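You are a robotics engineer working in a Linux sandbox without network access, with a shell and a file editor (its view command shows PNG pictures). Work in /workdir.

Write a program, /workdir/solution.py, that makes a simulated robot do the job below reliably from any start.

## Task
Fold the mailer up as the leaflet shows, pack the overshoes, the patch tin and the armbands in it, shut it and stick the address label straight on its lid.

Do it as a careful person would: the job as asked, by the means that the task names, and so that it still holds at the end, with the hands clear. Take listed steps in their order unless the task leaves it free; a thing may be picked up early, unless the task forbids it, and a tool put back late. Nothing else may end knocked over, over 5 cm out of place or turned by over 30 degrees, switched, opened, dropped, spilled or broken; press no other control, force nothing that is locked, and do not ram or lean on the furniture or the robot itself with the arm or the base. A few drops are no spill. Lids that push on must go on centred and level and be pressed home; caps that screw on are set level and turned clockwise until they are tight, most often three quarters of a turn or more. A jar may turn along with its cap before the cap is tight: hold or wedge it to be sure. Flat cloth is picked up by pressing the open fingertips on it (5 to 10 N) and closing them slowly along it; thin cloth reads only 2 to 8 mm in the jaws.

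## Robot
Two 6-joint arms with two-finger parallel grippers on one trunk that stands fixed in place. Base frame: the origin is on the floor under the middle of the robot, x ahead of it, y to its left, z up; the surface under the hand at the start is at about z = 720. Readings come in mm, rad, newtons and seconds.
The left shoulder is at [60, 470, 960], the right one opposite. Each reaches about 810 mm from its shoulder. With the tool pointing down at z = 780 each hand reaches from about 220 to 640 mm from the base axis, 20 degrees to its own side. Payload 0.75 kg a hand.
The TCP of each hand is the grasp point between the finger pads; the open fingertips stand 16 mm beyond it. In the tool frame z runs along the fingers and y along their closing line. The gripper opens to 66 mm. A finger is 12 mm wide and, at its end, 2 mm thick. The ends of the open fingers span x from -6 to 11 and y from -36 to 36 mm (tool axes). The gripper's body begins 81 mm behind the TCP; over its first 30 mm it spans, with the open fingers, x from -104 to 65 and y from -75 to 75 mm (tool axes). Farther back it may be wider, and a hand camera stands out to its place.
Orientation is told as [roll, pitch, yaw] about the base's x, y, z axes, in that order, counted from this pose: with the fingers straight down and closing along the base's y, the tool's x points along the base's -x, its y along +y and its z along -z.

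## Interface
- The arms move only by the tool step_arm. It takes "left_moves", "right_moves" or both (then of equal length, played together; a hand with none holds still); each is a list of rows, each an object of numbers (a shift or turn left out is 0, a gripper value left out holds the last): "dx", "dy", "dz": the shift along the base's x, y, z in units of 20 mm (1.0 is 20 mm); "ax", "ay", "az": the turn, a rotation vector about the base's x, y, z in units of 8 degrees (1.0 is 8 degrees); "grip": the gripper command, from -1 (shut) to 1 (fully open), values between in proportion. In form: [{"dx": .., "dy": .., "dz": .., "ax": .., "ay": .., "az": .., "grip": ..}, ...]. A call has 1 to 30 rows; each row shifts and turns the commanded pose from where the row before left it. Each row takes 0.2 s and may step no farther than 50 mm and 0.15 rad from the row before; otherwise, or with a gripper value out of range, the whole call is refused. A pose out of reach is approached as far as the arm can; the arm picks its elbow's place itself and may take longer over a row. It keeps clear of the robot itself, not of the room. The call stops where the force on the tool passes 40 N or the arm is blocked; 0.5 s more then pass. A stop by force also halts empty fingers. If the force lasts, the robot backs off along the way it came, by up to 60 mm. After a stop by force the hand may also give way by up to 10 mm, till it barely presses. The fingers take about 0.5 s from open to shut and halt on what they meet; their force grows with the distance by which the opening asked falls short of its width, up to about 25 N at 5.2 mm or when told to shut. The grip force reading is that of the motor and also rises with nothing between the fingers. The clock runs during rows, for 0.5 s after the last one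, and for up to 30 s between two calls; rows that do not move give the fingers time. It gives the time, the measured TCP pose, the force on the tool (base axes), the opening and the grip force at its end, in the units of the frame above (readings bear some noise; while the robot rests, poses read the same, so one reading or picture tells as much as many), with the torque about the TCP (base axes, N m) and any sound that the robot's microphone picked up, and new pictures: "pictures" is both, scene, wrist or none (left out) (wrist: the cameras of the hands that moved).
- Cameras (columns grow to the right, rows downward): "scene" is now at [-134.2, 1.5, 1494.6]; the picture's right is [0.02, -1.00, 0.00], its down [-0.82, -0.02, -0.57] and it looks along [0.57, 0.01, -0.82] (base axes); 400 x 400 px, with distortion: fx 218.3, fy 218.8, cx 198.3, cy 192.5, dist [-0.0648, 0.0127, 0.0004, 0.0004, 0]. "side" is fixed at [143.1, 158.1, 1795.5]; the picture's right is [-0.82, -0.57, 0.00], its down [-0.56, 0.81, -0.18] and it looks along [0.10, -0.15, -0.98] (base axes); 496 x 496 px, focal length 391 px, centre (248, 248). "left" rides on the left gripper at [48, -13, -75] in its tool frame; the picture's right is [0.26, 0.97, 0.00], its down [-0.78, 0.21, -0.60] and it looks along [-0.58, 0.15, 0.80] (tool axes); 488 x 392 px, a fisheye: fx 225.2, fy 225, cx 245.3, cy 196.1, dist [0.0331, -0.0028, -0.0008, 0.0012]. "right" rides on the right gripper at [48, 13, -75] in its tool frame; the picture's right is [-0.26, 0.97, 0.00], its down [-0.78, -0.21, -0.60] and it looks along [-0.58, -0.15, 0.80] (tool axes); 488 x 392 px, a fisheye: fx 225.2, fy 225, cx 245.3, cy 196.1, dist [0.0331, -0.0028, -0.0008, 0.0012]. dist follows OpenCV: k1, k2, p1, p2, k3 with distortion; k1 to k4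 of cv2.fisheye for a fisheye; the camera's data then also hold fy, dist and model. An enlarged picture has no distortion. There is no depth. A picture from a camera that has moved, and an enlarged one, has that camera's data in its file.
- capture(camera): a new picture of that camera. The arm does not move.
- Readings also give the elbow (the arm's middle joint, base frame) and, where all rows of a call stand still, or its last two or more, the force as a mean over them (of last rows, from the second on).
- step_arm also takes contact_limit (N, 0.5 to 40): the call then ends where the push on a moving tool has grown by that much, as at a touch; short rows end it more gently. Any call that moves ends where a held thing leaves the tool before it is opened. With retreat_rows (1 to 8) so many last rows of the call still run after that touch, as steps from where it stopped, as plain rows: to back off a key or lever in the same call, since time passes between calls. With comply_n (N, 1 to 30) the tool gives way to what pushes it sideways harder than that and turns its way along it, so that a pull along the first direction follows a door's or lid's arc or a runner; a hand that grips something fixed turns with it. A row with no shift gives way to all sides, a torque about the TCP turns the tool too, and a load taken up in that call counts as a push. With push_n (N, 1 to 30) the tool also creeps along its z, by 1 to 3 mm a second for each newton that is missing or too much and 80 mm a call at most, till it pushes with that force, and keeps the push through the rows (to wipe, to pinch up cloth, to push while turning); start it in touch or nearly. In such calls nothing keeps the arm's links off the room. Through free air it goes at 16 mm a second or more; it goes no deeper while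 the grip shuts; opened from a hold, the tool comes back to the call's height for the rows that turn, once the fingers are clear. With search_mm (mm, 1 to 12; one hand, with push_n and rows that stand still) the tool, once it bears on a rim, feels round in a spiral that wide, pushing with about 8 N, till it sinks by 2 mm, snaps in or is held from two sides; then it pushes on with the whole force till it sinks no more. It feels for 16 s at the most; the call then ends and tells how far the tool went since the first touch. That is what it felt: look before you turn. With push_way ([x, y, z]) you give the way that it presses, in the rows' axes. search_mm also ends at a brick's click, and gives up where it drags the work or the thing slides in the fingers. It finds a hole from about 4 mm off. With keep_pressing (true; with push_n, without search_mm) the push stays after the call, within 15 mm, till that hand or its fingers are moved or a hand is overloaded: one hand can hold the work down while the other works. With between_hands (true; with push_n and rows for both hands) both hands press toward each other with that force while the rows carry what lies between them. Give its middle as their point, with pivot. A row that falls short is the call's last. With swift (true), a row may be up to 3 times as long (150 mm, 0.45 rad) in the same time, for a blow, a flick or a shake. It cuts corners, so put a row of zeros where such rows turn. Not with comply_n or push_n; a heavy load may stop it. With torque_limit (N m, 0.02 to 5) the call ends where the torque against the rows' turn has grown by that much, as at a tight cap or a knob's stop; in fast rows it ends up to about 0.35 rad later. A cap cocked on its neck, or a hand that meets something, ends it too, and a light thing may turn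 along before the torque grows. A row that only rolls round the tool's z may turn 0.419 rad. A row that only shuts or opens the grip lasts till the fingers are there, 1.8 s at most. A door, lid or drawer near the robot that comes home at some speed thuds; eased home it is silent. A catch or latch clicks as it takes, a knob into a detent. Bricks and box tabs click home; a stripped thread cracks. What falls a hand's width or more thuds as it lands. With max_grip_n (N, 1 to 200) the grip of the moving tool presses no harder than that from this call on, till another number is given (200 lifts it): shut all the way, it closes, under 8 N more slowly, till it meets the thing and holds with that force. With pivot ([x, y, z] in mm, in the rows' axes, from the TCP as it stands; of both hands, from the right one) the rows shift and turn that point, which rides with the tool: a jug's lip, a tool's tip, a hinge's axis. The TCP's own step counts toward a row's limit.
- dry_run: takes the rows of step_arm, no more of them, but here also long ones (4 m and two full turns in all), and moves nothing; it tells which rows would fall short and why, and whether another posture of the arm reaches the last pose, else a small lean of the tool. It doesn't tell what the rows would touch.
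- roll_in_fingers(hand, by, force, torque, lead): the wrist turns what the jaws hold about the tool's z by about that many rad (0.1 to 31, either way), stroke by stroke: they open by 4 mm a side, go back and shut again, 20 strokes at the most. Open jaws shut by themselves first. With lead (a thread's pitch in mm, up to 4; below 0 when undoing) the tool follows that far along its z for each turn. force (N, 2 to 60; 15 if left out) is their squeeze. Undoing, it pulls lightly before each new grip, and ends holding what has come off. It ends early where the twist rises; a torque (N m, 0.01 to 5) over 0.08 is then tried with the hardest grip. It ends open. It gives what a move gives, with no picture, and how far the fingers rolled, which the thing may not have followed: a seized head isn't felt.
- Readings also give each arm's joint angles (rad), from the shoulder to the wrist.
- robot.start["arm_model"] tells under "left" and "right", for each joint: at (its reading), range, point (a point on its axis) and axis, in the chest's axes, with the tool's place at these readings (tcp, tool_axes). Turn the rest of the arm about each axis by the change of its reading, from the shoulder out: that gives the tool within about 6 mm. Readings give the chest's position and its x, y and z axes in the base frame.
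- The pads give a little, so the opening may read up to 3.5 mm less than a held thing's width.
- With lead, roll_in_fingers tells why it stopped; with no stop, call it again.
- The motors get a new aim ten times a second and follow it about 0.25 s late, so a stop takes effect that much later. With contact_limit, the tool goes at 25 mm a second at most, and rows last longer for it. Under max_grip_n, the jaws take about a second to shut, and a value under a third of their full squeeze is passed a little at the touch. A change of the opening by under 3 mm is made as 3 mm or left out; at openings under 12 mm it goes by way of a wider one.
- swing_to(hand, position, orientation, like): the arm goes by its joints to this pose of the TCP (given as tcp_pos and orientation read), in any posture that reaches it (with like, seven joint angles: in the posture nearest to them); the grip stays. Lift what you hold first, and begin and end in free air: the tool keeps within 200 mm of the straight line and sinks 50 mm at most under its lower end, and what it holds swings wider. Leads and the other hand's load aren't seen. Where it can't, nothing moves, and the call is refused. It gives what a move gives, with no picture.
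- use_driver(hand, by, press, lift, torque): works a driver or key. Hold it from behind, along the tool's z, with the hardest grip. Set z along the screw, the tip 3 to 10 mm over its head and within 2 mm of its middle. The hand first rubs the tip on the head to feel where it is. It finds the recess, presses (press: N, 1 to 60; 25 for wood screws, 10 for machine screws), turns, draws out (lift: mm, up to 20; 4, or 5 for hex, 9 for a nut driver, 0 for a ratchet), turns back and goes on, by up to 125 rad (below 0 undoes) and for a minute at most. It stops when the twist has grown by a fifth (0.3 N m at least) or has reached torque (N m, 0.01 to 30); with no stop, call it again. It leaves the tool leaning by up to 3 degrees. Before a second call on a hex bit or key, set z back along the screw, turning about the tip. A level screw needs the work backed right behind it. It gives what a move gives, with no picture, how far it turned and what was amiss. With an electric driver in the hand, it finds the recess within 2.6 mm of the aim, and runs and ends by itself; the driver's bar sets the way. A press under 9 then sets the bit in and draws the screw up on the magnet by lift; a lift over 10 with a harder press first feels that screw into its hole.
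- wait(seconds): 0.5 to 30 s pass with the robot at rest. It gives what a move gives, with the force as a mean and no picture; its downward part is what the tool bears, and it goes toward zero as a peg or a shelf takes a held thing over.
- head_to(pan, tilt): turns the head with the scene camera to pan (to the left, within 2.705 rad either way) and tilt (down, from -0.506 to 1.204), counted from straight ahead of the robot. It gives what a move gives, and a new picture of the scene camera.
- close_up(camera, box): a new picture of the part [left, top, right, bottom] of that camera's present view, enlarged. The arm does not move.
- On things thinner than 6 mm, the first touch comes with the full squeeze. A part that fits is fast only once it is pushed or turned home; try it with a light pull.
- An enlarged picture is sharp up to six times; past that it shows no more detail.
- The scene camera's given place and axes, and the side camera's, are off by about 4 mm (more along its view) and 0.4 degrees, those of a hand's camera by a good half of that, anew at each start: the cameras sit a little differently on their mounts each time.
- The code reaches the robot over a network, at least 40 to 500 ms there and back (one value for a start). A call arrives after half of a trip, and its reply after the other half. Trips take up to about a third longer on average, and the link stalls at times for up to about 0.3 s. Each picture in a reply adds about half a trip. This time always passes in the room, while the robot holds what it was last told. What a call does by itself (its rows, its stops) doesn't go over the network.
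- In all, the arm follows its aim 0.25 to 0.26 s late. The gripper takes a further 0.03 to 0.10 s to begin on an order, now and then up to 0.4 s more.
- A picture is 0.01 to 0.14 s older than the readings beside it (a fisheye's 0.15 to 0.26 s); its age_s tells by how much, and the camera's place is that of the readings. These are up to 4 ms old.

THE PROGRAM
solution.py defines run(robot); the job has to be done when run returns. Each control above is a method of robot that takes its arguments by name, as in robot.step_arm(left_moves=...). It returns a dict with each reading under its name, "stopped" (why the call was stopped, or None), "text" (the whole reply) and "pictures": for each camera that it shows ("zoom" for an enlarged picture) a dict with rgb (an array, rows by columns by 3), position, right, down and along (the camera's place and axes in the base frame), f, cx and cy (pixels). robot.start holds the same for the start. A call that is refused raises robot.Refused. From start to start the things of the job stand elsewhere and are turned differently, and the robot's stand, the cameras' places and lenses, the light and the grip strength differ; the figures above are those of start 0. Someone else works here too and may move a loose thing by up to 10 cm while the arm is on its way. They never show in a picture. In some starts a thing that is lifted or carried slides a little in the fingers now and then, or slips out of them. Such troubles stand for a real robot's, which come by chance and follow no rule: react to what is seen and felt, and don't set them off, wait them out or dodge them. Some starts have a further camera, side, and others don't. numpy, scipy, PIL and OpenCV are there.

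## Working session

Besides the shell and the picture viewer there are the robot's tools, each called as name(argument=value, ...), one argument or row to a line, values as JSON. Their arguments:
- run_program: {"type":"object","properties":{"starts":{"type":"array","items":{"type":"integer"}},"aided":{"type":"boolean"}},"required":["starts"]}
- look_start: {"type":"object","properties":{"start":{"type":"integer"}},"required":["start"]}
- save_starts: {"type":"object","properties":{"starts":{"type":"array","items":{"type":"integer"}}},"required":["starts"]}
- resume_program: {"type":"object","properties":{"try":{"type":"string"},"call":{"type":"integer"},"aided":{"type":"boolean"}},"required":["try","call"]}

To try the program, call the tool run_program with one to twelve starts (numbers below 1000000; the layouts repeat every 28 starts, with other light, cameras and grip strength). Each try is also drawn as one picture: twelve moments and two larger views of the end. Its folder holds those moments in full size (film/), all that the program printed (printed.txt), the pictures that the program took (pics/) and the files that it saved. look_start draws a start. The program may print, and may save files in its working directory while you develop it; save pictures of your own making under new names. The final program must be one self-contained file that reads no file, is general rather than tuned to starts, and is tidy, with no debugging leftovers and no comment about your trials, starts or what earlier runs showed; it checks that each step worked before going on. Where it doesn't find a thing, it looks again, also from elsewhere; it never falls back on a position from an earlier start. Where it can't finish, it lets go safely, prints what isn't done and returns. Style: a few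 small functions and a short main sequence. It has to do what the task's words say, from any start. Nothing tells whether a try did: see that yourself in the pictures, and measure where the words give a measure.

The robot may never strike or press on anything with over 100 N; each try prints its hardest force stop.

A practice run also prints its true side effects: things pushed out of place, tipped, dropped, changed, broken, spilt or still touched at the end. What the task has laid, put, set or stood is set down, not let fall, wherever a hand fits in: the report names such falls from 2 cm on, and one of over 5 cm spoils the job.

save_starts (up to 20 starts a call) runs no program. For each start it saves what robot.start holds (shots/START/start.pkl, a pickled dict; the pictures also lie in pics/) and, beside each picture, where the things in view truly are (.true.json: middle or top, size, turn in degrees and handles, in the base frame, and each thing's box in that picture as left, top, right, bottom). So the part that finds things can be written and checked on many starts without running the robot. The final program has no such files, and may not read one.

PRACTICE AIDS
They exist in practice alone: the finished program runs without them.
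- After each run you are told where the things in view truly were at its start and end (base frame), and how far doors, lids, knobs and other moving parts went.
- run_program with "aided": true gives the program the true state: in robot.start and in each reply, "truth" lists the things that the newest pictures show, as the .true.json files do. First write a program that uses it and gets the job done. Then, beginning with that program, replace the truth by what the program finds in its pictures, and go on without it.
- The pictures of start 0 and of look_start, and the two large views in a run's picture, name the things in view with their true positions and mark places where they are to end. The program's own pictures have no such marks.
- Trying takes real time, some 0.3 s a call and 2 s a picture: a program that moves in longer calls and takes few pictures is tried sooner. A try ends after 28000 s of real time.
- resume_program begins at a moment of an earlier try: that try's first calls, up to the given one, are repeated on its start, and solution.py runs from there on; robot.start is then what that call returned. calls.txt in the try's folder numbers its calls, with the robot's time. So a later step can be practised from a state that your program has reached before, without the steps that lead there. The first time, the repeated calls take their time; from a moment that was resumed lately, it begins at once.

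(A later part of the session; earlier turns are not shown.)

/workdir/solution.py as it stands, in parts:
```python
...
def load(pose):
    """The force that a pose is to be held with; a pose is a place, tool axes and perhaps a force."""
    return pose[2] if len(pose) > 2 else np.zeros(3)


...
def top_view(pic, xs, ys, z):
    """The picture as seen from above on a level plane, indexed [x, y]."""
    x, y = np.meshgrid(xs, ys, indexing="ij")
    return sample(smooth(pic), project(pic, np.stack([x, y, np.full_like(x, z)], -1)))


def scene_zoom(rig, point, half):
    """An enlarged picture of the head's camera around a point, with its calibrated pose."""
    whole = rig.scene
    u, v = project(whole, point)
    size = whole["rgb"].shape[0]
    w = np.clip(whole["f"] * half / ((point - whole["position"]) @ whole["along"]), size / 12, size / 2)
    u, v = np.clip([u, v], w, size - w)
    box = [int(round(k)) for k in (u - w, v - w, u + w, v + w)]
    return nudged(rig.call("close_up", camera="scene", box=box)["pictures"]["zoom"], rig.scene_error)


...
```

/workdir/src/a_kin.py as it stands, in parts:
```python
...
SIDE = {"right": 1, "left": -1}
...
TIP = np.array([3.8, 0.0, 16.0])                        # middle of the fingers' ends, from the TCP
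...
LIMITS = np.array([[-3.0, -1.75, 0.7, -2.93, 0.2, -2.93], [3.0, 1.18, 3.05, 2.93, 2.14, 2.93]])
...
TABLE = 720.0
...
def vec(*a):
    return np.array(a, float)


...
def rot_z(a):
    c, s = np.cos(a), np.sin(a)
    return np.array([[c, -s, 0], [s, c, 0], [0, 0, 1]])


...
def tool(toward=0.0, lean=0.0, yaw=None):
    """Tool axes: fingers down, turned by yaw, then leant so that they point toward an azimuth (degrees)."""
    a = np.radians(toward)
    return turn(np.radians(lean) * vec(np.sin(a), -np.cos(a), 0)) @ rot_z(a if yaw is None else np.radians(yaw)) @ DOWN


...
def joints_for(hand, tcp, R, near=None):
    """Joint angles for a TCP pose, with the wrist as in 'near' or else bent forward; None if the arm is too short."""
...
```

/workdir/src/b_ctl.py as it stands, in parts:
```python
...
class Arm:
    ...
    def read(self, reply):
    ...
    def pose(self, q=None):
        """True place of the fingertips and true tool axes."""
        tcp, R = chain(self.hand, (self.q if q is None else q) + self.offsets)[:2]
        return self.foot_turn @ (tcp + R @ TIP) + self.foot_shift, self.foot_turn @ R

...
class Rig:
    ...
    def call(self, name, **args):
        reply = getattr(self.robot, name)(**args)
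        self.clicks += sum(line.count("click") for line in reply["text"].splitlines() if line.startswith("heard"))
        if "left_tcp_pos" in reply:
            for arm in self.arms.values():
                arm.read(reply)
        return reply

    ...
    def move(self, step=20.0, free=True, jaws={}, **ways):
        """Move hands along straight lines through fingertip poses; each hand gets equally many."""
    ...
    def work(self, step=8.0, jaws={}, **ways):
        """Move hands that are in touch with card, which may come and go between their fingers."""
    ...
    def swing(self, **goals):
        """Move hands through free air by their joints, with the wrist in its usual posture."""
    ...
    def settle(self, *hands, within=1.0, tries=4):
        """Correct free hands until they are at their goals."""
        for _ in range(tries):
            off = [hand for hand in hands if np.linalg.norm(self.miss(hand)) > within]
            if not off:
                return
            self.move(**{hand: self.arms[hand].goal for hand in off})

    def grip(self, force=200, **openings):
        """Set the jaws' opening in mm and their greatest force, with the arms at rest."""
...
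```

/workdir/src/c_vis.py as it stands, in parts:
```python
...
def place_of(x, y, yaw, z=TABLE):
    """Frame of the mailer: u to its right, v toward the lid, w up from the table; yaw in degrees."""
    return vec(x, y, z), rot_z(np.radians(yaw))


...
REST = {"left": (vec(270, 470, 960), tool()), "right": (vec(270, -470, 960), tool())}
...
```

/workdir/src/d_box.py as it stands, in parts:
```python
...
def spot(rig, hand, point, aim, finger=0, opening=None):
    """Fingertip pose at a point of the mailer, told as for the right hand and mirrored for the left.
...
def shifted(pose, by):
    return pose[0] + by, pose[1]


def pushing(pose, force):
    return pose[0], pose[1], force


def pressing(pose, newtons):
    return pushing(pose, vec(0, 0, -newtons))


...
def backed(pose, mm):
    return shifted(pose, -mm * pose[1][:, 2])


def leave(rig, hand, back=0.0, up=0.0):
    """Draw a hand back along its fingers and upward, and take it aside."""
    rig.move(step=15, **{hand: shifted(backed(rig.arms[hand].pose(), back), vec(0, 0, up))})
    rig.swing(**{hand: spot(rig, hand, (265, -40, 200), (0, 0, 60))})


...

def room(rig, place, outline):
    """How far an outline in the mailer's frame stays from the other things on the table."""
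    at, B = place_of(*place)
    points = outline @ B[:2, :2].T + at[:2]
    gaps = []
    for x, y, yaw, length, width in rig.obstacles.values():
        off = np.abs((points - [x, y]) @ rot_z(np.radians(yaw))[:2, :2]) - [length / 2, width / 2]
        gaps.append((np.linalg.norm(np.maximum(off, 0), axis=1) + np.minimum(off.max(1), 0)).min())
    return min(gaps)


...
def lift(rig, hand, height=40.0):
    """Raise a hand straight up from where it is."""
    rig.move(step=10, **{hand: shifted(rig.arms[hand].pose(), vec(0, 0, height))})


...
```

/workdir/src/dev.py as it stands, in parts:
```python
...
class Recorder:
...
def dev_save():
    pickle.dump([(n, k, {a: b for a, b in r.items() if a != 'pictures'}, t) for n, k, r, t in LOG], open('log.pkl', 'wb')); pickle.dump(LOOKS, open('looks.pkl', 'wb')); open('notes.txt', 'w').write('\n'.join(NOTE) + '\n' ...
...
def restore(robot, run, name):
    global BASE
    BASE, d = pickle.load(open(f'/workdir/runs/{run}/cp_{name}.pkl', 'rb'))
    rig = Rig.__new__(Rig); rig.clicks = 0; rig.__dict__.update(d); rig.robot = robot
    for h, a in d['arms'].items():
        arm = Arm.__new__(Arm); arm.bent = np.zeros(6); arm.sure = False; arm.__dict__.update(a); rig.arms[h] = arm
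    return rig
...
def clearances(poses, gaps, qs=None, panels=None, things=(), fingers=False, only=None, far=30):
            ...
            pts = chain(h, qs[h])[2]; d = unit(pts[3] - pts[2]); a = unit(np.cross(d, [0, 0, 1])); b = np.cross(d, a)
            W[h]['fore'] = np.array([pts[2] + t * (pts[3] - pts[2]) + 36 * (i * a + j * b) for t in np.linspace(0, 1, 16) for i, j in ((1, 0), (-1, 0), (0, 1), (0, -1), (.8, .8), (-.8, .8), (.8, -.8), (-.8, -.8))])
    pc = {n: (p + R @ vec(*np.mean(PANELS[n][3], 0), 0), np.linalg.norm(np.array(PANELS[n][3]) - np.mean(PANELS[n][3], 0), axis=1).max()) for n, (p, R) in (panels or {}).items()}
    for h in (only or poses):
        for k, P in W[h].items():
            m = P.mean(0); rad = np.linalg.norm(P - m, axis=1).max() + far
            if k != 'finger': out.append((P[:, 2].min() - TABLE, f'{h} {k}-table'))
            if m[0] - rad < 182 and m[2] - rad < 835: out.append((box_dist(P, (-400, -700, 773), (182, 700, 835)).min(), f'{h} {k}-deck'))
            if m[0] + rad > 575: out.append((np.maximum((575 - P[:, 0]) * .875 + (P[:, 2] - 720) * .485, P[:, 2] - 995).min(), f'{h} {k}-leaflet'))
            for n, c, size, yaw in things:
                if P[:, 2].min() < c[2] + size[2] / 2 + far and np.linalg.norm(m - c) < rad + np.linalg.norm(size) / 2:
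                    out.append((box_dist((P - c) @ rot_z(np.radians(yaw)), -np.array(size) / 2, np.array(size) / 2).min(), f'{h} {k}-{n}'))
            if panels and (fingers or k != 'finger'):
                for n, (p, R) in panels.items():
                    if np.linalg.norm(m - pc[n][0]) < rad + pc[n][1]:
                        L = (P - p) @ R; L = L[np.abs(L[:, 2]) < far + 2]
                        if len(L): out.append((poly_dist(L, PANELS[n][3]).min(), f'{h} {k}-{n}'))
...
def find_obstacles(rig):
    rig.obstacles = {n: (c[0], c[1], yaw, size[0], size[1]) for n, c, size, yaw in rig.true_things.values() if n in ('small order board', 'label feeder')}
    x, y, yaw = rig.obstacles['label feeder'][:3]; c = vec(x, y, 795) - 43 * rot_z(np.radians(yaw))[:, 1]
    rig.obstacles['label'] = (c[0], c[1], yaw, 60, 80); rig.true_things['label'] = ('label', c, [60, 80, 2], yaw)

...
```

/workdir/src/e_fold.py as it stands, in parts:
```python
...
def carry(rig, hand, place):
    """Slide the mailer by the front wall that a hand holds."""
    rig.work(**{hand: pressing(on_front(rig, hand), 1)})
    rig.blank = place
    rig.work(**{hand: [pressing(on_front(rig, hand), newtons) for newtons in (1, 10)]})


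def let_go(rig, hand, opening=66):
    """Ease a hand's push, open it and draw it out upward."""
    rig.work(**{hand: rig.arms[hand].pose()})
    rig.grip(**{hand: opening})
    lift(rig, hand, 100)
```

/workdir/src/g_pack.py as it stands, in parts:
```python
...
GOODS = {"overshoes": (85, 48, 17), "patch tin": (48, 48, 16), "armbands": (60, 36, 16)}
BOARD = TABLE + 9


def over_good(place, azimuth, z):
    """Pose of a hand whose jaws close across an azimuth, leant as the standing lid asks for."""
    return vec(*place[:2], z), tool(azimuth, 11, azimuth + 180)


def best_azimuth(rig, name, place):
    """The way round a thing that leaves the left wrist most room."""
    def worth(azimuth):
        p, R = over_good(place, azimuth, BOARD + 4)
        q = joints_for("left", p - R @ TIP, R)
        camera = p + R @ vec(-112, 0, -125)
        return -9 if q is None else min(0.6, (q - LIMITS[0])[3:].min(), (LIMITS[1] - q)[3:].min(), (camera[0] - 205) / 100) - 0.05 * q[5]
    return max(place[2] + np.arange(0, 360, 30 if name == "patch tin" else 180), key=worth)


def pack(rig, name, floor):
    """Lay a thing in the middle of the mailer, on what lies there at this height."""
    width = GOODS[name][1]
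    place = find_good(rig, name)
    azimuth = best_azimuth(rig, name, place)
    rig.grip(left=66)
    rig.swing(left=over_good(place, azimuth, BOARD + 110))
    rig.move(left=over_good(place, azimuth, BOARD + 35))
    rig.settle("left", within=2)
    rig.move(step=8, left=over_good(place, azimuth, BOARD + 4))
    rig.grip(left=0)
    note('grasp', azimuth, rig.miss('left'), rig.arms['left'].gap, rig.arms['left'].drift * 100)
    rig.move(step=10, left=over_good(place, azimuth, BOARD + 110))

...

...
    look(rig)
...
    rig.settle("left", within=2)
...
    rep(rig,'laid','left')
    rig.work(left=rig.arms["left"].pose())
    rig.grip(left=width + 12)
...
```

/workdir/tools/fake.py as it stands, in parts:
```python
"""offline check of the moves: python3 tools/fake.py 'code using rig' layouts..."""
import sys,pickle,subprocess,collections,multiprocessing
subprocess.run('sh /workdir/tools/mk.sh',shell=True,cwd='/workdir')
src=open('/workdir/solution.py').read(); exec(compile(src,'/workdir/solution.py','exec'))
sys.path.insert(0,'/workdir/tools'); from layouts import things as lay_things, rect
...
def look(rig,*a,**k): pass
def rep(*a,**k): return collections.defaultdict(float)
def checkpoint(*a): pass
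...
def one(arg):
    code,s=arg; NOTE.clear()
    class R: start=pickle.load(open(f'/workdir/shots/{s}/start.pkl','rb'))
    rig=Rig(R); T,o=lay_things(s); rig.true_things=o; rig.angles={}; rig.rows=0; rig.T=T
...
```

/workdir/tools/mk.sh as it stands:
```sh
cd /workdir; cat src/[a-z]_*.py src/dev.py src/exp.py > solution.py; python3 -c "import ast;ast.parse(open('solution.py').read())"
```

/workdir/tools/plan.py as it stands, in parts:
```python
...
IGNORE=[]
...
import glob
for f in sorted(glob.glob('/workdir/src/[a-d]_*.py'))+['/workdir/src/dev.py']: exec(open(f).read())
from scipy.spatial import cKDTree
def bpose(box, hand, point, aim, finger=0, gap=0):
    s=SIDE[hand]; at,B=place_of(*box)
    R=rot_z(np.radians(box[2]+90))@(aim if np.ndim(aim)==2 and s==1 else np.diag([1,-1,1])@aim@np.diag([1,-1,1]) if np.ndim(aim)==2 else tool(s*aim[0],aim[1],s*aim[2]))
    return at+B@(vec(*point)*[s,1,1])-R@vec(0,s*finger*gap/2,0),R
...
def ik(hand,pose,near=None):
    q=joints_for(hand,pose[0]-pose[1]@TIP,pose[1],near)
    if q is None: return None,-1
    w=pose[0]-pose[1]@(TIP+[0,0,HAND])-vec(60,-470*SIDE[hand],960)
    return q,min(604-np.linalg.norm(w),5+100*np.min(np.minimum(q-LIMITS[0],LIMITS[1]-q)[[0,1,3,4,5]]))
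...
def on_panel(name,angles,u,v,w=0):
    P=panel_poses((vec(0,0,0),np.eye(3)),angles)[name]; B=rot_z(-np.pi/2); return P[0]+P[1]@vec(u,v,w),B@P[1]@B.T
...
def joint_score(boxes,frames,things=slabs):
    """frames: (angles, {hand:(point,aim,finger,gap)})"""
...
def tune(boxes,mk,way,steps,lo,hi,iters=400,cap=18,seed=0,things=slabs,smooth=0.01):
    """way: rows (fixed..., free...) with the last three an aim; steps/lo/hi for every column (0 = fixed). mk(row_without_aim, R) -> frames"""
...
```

```bash
cd /workdir && ls runs | tail -3 && python3 - <<'E'
s=open('src/g_pack.py').read()
a=s.index('    def inside(z):')
s=s[:a]+'''    def inside(u, v, z):
        return spot(rig, "left", (u, v, z), (0, 11, 180))

    rig.swing(left=inside(260, -30, 125))
    look(rig)
    rig.move(step=15, left=[inside(150, -30, 110), inside(0, -20, 95), inside(0, 0, 70)])
    rig.settle("left", within=2)
    rig.move(step=10, left=inside(0, 0, floor + 16))
    rig.work(step=4, left=pressing(inside(0, 0, floor + 4), 3))
    rep(rig,'laid','left')
    rig.work(left=rig.arms["left"].pose())
    rig.grip(left=width + 12)
    rig.move(step=12, left=[inside(0, -4, floor + 25), inside(0, -20, 90), inside(150, -30, 110), inside(260, -30, 125)])
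'''
open('src/g_pack.py','w').write(s)
s=open('tools/fake.py').read()
s=s.replace("def checkpoint(*a): pass","def checkpoint(*a): pass\ndef find_good(rig,name): return vec(*rig.T[name]['centre'][:2],rig.T[name]['yaw'])")
open('tools/fake.py','w').write(s)
E
cat > /tmp/tray.txt <<'E'
find_obstacles(rig); rig.blank=vec(385,60,-90); rig.angles={'front':90,'back':90}
for h in SIDE: rig.angles.update({h+' front ear':90,h+' back ear':90,h+' outer':90,h+' top':82,h+' inner':98})
E
python3 tools/fake.py "$(cat /tmp/tray.txt)
floor=3
for name,size in GOODS.items(): pack(rig,name,floor); floor+=size[2]" $(seq 0 27) | cut -c1-400
```

```text
078_start9
079_start9
080_start9
pack:1172 L d405-L wing 0@15x6; L d405-lid 4@0x1; L d405-flap 5@0x1; L finger-leaflet -30@1x5; L rail-leaflet -17@1x3; L d405-leaflet -76@18x8; L rail-L wing 4@10x1; L mount-leaflet -21@18x1
pack:1174 L d405-L wing 0@2x6; L d405-lid 4@0x1; L mount-L wing 4@0x1; L finger-leaflet -45@1x7; L rail-leaflet -32@1x6; L fish-leaflet 3@1x1; L d405-leaflet -91@18x9; L mount-leaflet -36@18x2; L rail-L wing 1@10x1; L rail-deck -3@25x1
pack:1177 L d405-L wing 0@2x6; L mount-L wing 4@0x1; L d405-lid 4@0x1; L d405-flap 5@0x1; L rail-leaflet -29@18x5; L finger-leaflet -12@1x1; L d405-leaflet -87@18x8; L mount-leaflet -31@18x2; L rail-L wing 1@10x1; L rail-deck 2@25x1
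pack:1171 swing L d405-leaflet -38@18x4
pack:1182 swing L d405-leaflet -28@18x2
time 79
```

```bash
cd /workdir && cat > /tmp/tv.py <<'E'
CHECK=False
exec(open('/workdir/solution.py').read())
ims=[]
for s in range(28):
    st=pickle.load(open(f'/workdir/shots/{s}/start.pkl','rb')); pic=st['pictures']['scene']
    xs,ys=np.arange(1000,100,-6.),np.arange(750,-750,-6.)
    im=np.nan_to_num(top_view(pic,xs,ys,720)).astype(np.uint8).copy()
    for y in (-300,0,300): cv2.line(im,((750-y)//6,0),((750-y)//6,200),(0,0,255),1)
    cv2.line(im,(0,(1000-575)//6),(300,(1000-575)//6),(0,0,255),1)
    cv2.putText(im,str(s),(3,14),0,.5,(255,255,0),1); ims.append(im)
ims+=[ims[0]*0]*2
cv2.imwrite('/tmp/m.png',np.vstack([np.hstack(ims[k:k+6]) for k in range(0,30,6)])[...,::-1])
E
python3 /tmp/tv.py
```

```text
(no output)
```

View /tmp/m.png

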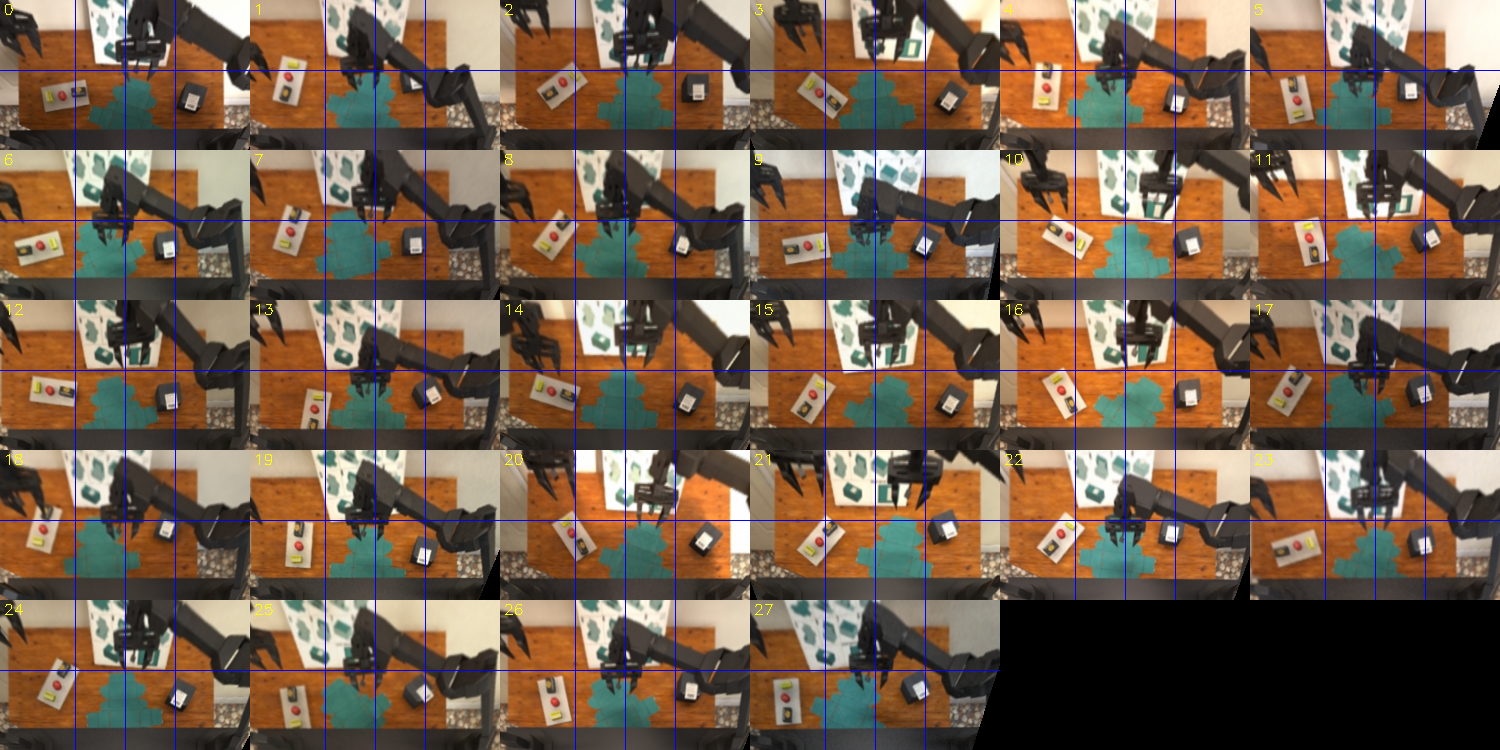

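```bash
cd /workdir && python3 - <<'E'
s=open('src/d_box.py').read()
s=s.replace('''def room(rig, place, outline):
    """How far an outline in the mailer's frame stays from the other things on the table."""''','''def room(rig, place, outline, things=None):
    """How far an outline at a place stays from things, each told as x, y, yaw, length and width."""''')
s=s.replace("in rig.obstacles.values():","in things or rig.obstacles.values():")
open('src/d_box.py','w').write(s)
s=open('src/g_pack.py').read()
a=s.index('def best_azimuth'); b=s.index('def pack')
s=s[:a]+'''def best_azimuth(rig, name, place):
    """The way round a thing that leaves the left hand and its wrist most room."""
    at, B = place_of(*rig.blank)
    tall = [DECK, rig.obstacles["leaflet"], (*(at + 55 * B[:, 1])[:2], rig.blank[2], 272, 30)]
    outline = vec((-140, 24), (-140, -24), (-45, 76), (-45, -76), (0, 76), (0, -76), (45, 24), (45, -24))

    def worth(azimuth):
        p, R = over_good(place, azimuth, BOARD + 4)
        q = joints_for("left", p - R @ TIP, R)
        if q is None:
            return -999
        return min(40, 150 * np.minimum(q - LIMITS[0], LIMITS[1] - q).min(), room(rig, (*place[:2], azimuth), outline, tall)) - 3 * q[5]
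    return max(place[2] + np.arange(0, 360, 30 if name == "patch tin" else 180), key=worth)


'''+s[b:]
s=s.replace("BOARD = TABLE + 9\n","BOARD = TABLE + 9\nDECK = (82, 0, 0, 200, 1400)\n")
open('src/g_pack.py','w').write(s)
s=open('src/dev.py').read()
s=s.replace("    rig.obstacles['label'] =","    rig.obstacles['leaflet'] = (690, 40, 0, 200, 560)\n    rig.obstacles['label'] =")
s=s.replace("out.append((np.maximum((575 - P[:, 0]) * .875 + (P[:, 2] - 720) * .485, P[:, 2] - 995).min()","out.append((np.maximum(np.maximum((575 - P[:, 0]) * .875 + (P[:, 2] - 720) * .485, P[:, 2] - 995), np.abs(P[:, 1] - 40) - 290).min()")
open('src/dev.py','w').write(s)
E
sed -i 's/vec(385,60,-90)/vec(385,10,-90)/' /tmp/tray.txt
python3 tools/fake.py "$(cat /tmp/tray.txt)
floor=3
for name,size in GOODS.items(): pack(rig,name,floor); floor+=size[2]" $(seq 0 27) | cut -c1-400
```

```text
pack:1180 L rail-deck -3@25x1
pack:1183 L rail-deck 2@25x1
time 80
```

```bash
cd /workdir && cat > /tmp/q5.py <<'E'
exec(open('/workdir/tools/plan.py').read())
T={'front':90,'back':90}
for h in SIDE: T.update({h+' front ear':90,h+' back ear':90,h+' outer':90,h+' top':82,h+' inner':98})
boxes=[vec(390,y,-90) for y in (-10,50)]
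def things(box): return [('FEEDER',vec(400,-250,757),[300,200,78],0)]
IGNORE+=['left finger-left (outer|inner|top|front ear)','right finger-flap']
hold=((89,-25,48),(0,45,0),0,9)
print('holder',[ (ik('left',bpose(b,'left',*hold))[0].round(2).tolist()) for b in boxes])
for yaw,sw in ((180,20),(180,10),(0,20)):
  for beta in (0,30,60,90,120,140):
    A=dict(T,flap=beta); p,R=on_panel('flap',A,60,221.5+34); R=R@rot_z(np.radians(sw))@tool(90,90,yaw)
    q=ik('right',bpose(boxes[0],'right',p,R))[0]
    print(yaw,sw,beta,q[3:].round(2).tolist(),joint_score(boxes,[(A,{'right':(p,R,0,3),'left':hold})],things))
E
python3 /tmp/q5.py
```

```text
holder [[1.19, 0.67, 1.8, -1.22, 0.77, 2.16], [1.13, 0.57, 2.04, -1.41, 0.71, 2.34]]
180 20 0 [1.59, 0.99, 0.94] (50.0, 'R d405-R wing0')
180 20 30 [1.93, 0.88, 0.16] (49.0, 'R d405-R wing0')
180 20 60 [2.31, 0.99, -0.67] (22.7, 'L d405-flap0')
180 20 90 [2.49, 1.25, -1.34] (18.0, 'R rail-FEEDER0')
180 20 120 [2.47, 1.49, -1.87] (-19.6, 'R rail-FEEDER0')
180 20 140 [2.39, 1.6, -2.18] (-38.1, 'R wrist-FEEDER0')
180 10 0 [1.78, 1.13, 0.76] (36.6, 'R d405-R wing0')
180 10 30 [1.95, 1.1, 0.09] (35.9, 'R d405-R wing0')
180 10 60 [2.12, 1.16, -0.58] (22.7, 'L d405-flap0')
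180 10 90 [2.22, 1.28, -1.21] (18.0, 'R rail-FEEDER0')
180 10 120 [2.23, 1.4, -1.76] (-9.3, 'R rail-FEEDER0')
180 10 140 [2.19, 1.46, -2.09] (-12.5, 'R rail-FEEDER0')
0 20 0 [1.58, 0.99, -2.18] (36.4, 'R fish-R wing0')
0 20 30 [1.93, 0.87, -2.97] (1.2, 'ik0')
0 20 60 [2.33, 0.98, 2.47] (22.7, 'L d405-flap0')
0 20 90 [2.51, 1.26, 1.79] (18.0, 'R rail-FEEDER0')
0 20 120 [2.49, 1.5, 1.26] (-22.9, 'R rail-FEEDER0')
0 20 140 [2.4, 1.61, 0.95] (-39.0, 'R wrist-FEEDER0')
```

```bash
cd /workdir && cat > /tmp/q6.py <<'E'
exec(open('/workdir/tools/plan.py').read())
T={'front':90,'back':90}
for h in SIDE: T.update({h+' front ear':90,h+' back ear':90,h+' outer':90,h+' top':82,h+' inner':98})
boxes=[vec(390,y,-90) for y in (-30,40)]
def things(box): return [('FEEDER',vec(400,-250,757),[300,200,78],0)]
IGNORE+=['left finger-left (outer|inner|top|front ear)','right finger-right wing']
hold=((89,-25,48),(0,45,0),0,9)
def mk(angle,rad,v,R):
    A=dict(T,flap=85); A['right wing']=angle
    return [(A,{'right':(on_panel('right wing',A,82.3+rad,v,-6)[0],R,0,0),'left':hold})]
way=[(-35,42,172,104,50,95),(0,42,172,90,50,85),(35,42,172,80,55,85),(70,42,170,75,60,80),(105,42,168,70,65,70),(135,42,168,67,70,63),(160,42,168,67,70,60)]
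tune(boxes,mk,way,[0,0,0,8,5,10],[0,0,0,40,20,0],[0,0,0,130,85,150],iters=250,things=things,cap=12)
for a in way: print([ik('right',bpose(b,'right',*mk(*a[:3],tool(*a[3:]))[0][1]['right']))[0][3:].round(2).tolist() for b in boxes])
E
time python3 /tmp/q6.py
```

```text
(-35, 42, 172, (83, 53, 85)), (0, 42, 172, (79, 53, 80)), (35, 42, 172, (77, 53, 79)), (70, 42, 170, (77, 58, 79)), (105, 42, 168, (72, 59, 74)), (135, 42, 168, (69, 59, 70)), (160, 42, 168, (67, 60, 69))
[(28, 'L d405-flap0'), (28, 'L d405-flap0'), (28, 'L d405-flap0'), (28, 'L d405-flap0'), (28, 'L d405-flap0'), (28, 'L d405-flap0')]
[[1.01, 1.12, -1.85], [1.01, 1.07, -1.71]]
[[1.21, 0.87, -1.98], [1.21, 0.79, -1.84]]
[[1.59, 0.75, -2.4], [1.64, 0.64, -2.29]]
[[1.94, 0.75, -2.64], [2.03, 0.63, -2.58]]
[[2.27, 0.79, -2.75], [2.38, 0.66, -2.72]]
[[2.45, 0.86, -2.78], [2.57, 0.73, -2.77]]
[[2.43, 0.82, -2.69], [2.54, 0.69, -2.67]]
real	0m18.764s
user	0m18.437s
sys	0m0.298s
```

```bash
cd /workdir && cat > src/h_lid.py <<'E'
# ---------------------------------------------------------------- flap, wings and lid

def on_side_wall(rig, hand, back=0.0):
    return backed(spot(rig, hand, (89.5, -25, 48), (0, 45, 0)), back)


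def take_side_wall(rig, hand):
    """Hold the mailer by a side wall, with the hand leant away from the lid."""
    rig.grip(**{hand: 36})
    rig.swing(**{hand: shifted(on_side_wall(rig, hand, 70), vec(0, 0, 30))})
    rig.move(step=12, **{hand: [on_side_wall(rig, hand, 55), on_side_wall(rig, hand)]})
    rig.grip(**{hand: 0})
    rig.work(**{hand: pressing(on_side_wall(rig, hand), 4)})
    rep(rig,'side taken',hand)


def free_side_wall(rig, hand):
    rig.work(**{hand: rig.arms[hand].pose()})
    rig.grip(**{hand: 36})
    leave(rig, hand, 70, 20)


def crease_flap(rig, hand):
    """Take the tuck flap from the side and bend it far over."""
    def at(angle, u=60):
        p, R = on_panel("flap", {"back": 90, "lid": rig.angles.get("lid", 0), "flap": angle}, u, 221.5 + 35)
        return spot(rig, hand, p, R @ rot_z(np.radians(np.interp(angle, (0, 90), (15, 5)))) @ tool(90, 90, 180))

    rig.grip(**{hand: 44})
    rig.swing(**{hand: at(0, 170)})
    rig.move(step=12, **{hand: at(0)})
    rig.grip(**{hand: 0})
    rep(rig,'flap taken',hand)
    rig.work(**{hand: [at(angle) for angle in range(20, 141, 20)]})
    rig.call("wait", seconds=6)
    rep(rig,'flap bent',hand)
    rig.work(**{hand: [at(angle) for angle in (120, 100, 82)]})
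    rig.grip(**{hand: 24})
    rig.move(step=15, **{hand: at(82, 190)})
    rig.angles["flap"] = 80
    leave(rig, hand)
    look(rig)


def fold_wing(rig, hand):
    """Swing a wing round its crease and keep it there for a while."""
    def at(angle, radius=43, up=0):
        p = on_panel("right wing", {"back": 90, "lid": rig.angles.get("lid", 0), "right wing": angle}, 82.3 + radius, 170 + up, -6)[0]
        return spot(rig, hand, p, (np.interp(angle, (0, 160), (88, 68)), 56, np.interp(angle, (0, 160), (75, 58))))

    rig.grip(**{hand: 0})
    rig.swing(**{hand: at(-18, 105, 30)})
    rig.move(step=15, **{hand: at(-30, 48)})
    rig.work(**{hand: [at(angle) for angle in (0, 35, 70, 105, 135, 160)]})
    rig.call("wait", seconds=5)
    rep(rig,'wing',hand)
    rig.move(step=12, **{hand: [at(135), at(105), at(65), at(25, 100, 30)]})
    rig.angles[f"{hand} wing"] = 90
    leave(rig, hand)
    look(rig)


def astride(rig, lid, flap, tilt, opening, above=0.0):
    """Pose of the right hand with one fingertip on the lid and one on the flap, so that the two stand at these angles."""
    def way(degrees):
        return vec(0, np.sin(np.radians(degrees)), -np.cos(np.radians(degrees)))

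    ridge = on_panel("lid", {"back": 90, "lid": lid}, 0, 221.5)[0] - 2.8 * way(lid + flap / 2 - 90)
    rear, front = np.tan(np.radians([lid - tilt, lid + flap - 180 - tilt]))
    depth = opening / (rear - front)
    return spot(rig, "right", ridge + (depth - above) * way(tilt) + depth * (rear + front) / 2 * way(tilt + 90), (0, tilt, -90))


def shut_lid(rig):
    """Bring the lid down with its flap bent inward, while the left hand stands behind the mailer."""
    def on_lid(lid, tilt):
        return spot(rig, "right", on_panel("lid", {"back": 90, "lid": lid}, 0, 188, -1.5)[0], (0, tilt, -90), 1, 66)

    stop = spot(rig, "left", (15, 60, 25), (120, 45, 90))
    rig.grip(left=0, right=52)
    rig.swing(left=backed(stop, 150), right=astride(rig, 0, 90, 0, 52, 60))
    rig.move(step=12, left=[backed(stop, 30), stop])
    rig.move(right=shifted(astride(rig, 0, 100, 0, 40, 15), vec(4, 0, 0)))
    rig.work(step=5, right=shifted(astride(rig, 0, 108, 0, 40), vec(4, 0, 0)))
    for lid, tilt in ((10, 2), (25, 7), (40, 14), (52, 21), (61, 26), (68, 30)):
        rig.work(step=5, jaws={"right": 38}, right=pushing(astride(rig, lid, 116, tilt, 38), 4 * rig.arms["right"].goal[1][:, 2]))
        rep(rig,lid,'right',1)
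    rig.work(step=5, jaws={"right": 66}, right=pressing(on_lid(71, 10), 3))
    rep(rig,'opened','right',1)
    rig.work(step=5, right=[pressing(on_lid(80, 10), 4), pressing(on_lid(90, 10), 5), pressing(on_lid(90, 10), 12)])
    rig.call("wait", seconds=5)
    rep(rig,'pressed','right',1)
    lift(rig, "right", 80)
    rep(rig,'free','right',1)
    leave(rig, "left", 120)
    leave(rig, "right")
    look(rig)


def close_mailer(rig):
    take_side_wall(rig, "right")
    look(rig)
    crease_flap(rig, "left")
    fold_wing(rig, "left")
    free_side_wall(rig, "right")
    take_side_wall(rig, "left")
    look(rig)
    fold_wing(rig, "right")
    free_side_wall(rig, "left")
    look(rig)
    checkpoint(rig,'wings')
    shut_lid(rig)
    checkpoint(rig,'shut')
E
cat > src/exp.py <<'E'
def run(robot):
    robot=Recorder(robot)
    try:
        rig=restore(robot,'079_start9','right'); look(rig); find_obstacles(rig)
        carry(rig,'left',vec(390,15,-90)); let_go(rig,'left',30); leave(rig,'left'); rig.swing(right=REST['right']); look(rig); checkpoint(rig,'tray')
        floor=3
        for name,size in GOODS.items():
            pack(rig,name,floor); floor+=size[2]
        leave(rig,'left'); look(rig); checkpoint(rig,'packed')
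        close_mailer(rig)
    except Exception: print(traceback.format_exc()[-400:])
    finally: dev_save()
E
python3 tools/fake.py "$(cat /tmp/tray.txt)
close_mailer(rig)" 9 5 | cut -c1-400
```

```text
shut_lid:1278<close_mailer:1309 swing R leant -11@5x2
shut_lid:1279<close_mailer:1309 L rail-L wing 0@5x2; L rail-lid 0@5x2
shut_lid:1280<close_mailer:1309 R leant -10@5x2
work:279<shut_lid:1281 R leant -8@5x2
work:279<shut_lid:1283 R leant -6@5x2
work:279<shut_lid:1287 R rail-flap 1@5x2
lift:783<shut_lid:1290 R rail-flap 0@5x2
leave:712<shut_lid:1292 L rail-L wing 0@5x2; L rail-lid 0@5x2
leave:713<shut_lid:1293 swing R finger-flap 0@5x2
time 130
```

```bash
cd /workdir && ls && wc -l src/*.py && cat src/exp.py && cat tools/mk.sh && cat tools/last.sh
```

```text
old_e_fold_A.py
old_e_fold_B.py
old_e_fold_C.py
old_f_sides.py
old_f_sides2.py
pics
runs
shots
solution.py
src
start0
tools
   96 src/a_kin.py
  226 src/b_ctl.py
  285 src/c_vis.py
  206 src/d_box.py
  184 src/dev.py
  205 src/e_fold.py
   12 src/exp.py
  125 src/f_sides.py
   54 src/g_pack.py
  113 src/h_lid.py
 1506 total
def run(robot):
    robot=Recorder(robot)
    try:
        rig=restore(robot,'079_start9','right'); look(rig); find_obstacles(rig)
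        carry(rig,'left',vec(390,15,-90)); let_go(rig,'left',30); leave(rig,'left'); rig.swing(right=REST['right']); look(rig); checkpoint(rig,'tray')
        floor=3
        for name,size in GOODS.items():
            pack(rig,name,floor); floor+=size[2]
        leave(rig,'left'); look(rig); checkpoint(rig,'packed')
        close_mailer(rig)
    except Exception: print(traceback.format_exc()[-400:])
    finally: dev_save()
cd /workdir; cat src/[a-z]_*.py src/dev.py src/exp.py > solution.py; python3 -c "import ast;ast.parse(open('solution.py').read())"
cd /workdir; d=runs/$(ls runs|tail -1); echo $d; python3 - "$d" "${1:-zzzz}" <<'PY'
import sys,re
prev={}; out=[]
for l in open(sys.argv[1]+'/notes.txt'):
    l=l.rstrip()
    if re.search(sys.argv[2],l): continue
    cont=bool(re.match(r'\[\d+\]       ',l))
    if 'mailer@' in l or re.search(r' \w+=-?\d+',l) and 'TEXT' not in l:
        cur={k:int(v) for k,v in re.findall(r'(\w+)=(-?\d+)',l)}
        m=re.search(r'mailer@\[(-?\d+).0, (-?\d+).0, (\d+).0\],(-?\d+).0,(\S+)',l); head=re.sub(r' \w+=-?\d+| ?mailer@.*','',l)
        full='look' in head and False
        ch=[f'{k}={v}' for k,v in sorted(cur.items()) if abs(v-prev.get(k,0))>1]+[f'{k}~' for k in prev if k!='pos' and k not in cur and abs(prev[k])>3 and 'look' in head]
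        for k in list(prev):
            if k!='pos' and k not in cur and 'look' in head: del prev[k]
        for k,v in cur.items():
            if abs(v-prev.get(k,0))>1: prev[k]=v
        if m:
            p=tuple(int(x) for x in m.groups()[:4])
            if 'pos' not in prev or max(abs(a-b) for a,b in zip(p,prev['pos']))>1: ch.append('@%d,%d,%d,%d'%p+(' tilt '+m.group(5) if m.group(5)!='0' else '')); prev['pos']=p
        l=(' |' if cont else head)+' '+' '.join(ch)
    l=re.sub(r'(?<=\d)\.\d?(?=[ \]])','',l) if 'calib' not in l and False else l
    l=re.sub(r'\[ +','[',re.sub(r' +',' ',l))[:200]
    if cont and out: out[-1]+=l
    else: out.append(l)
print('\n'.join(out))
PY
```

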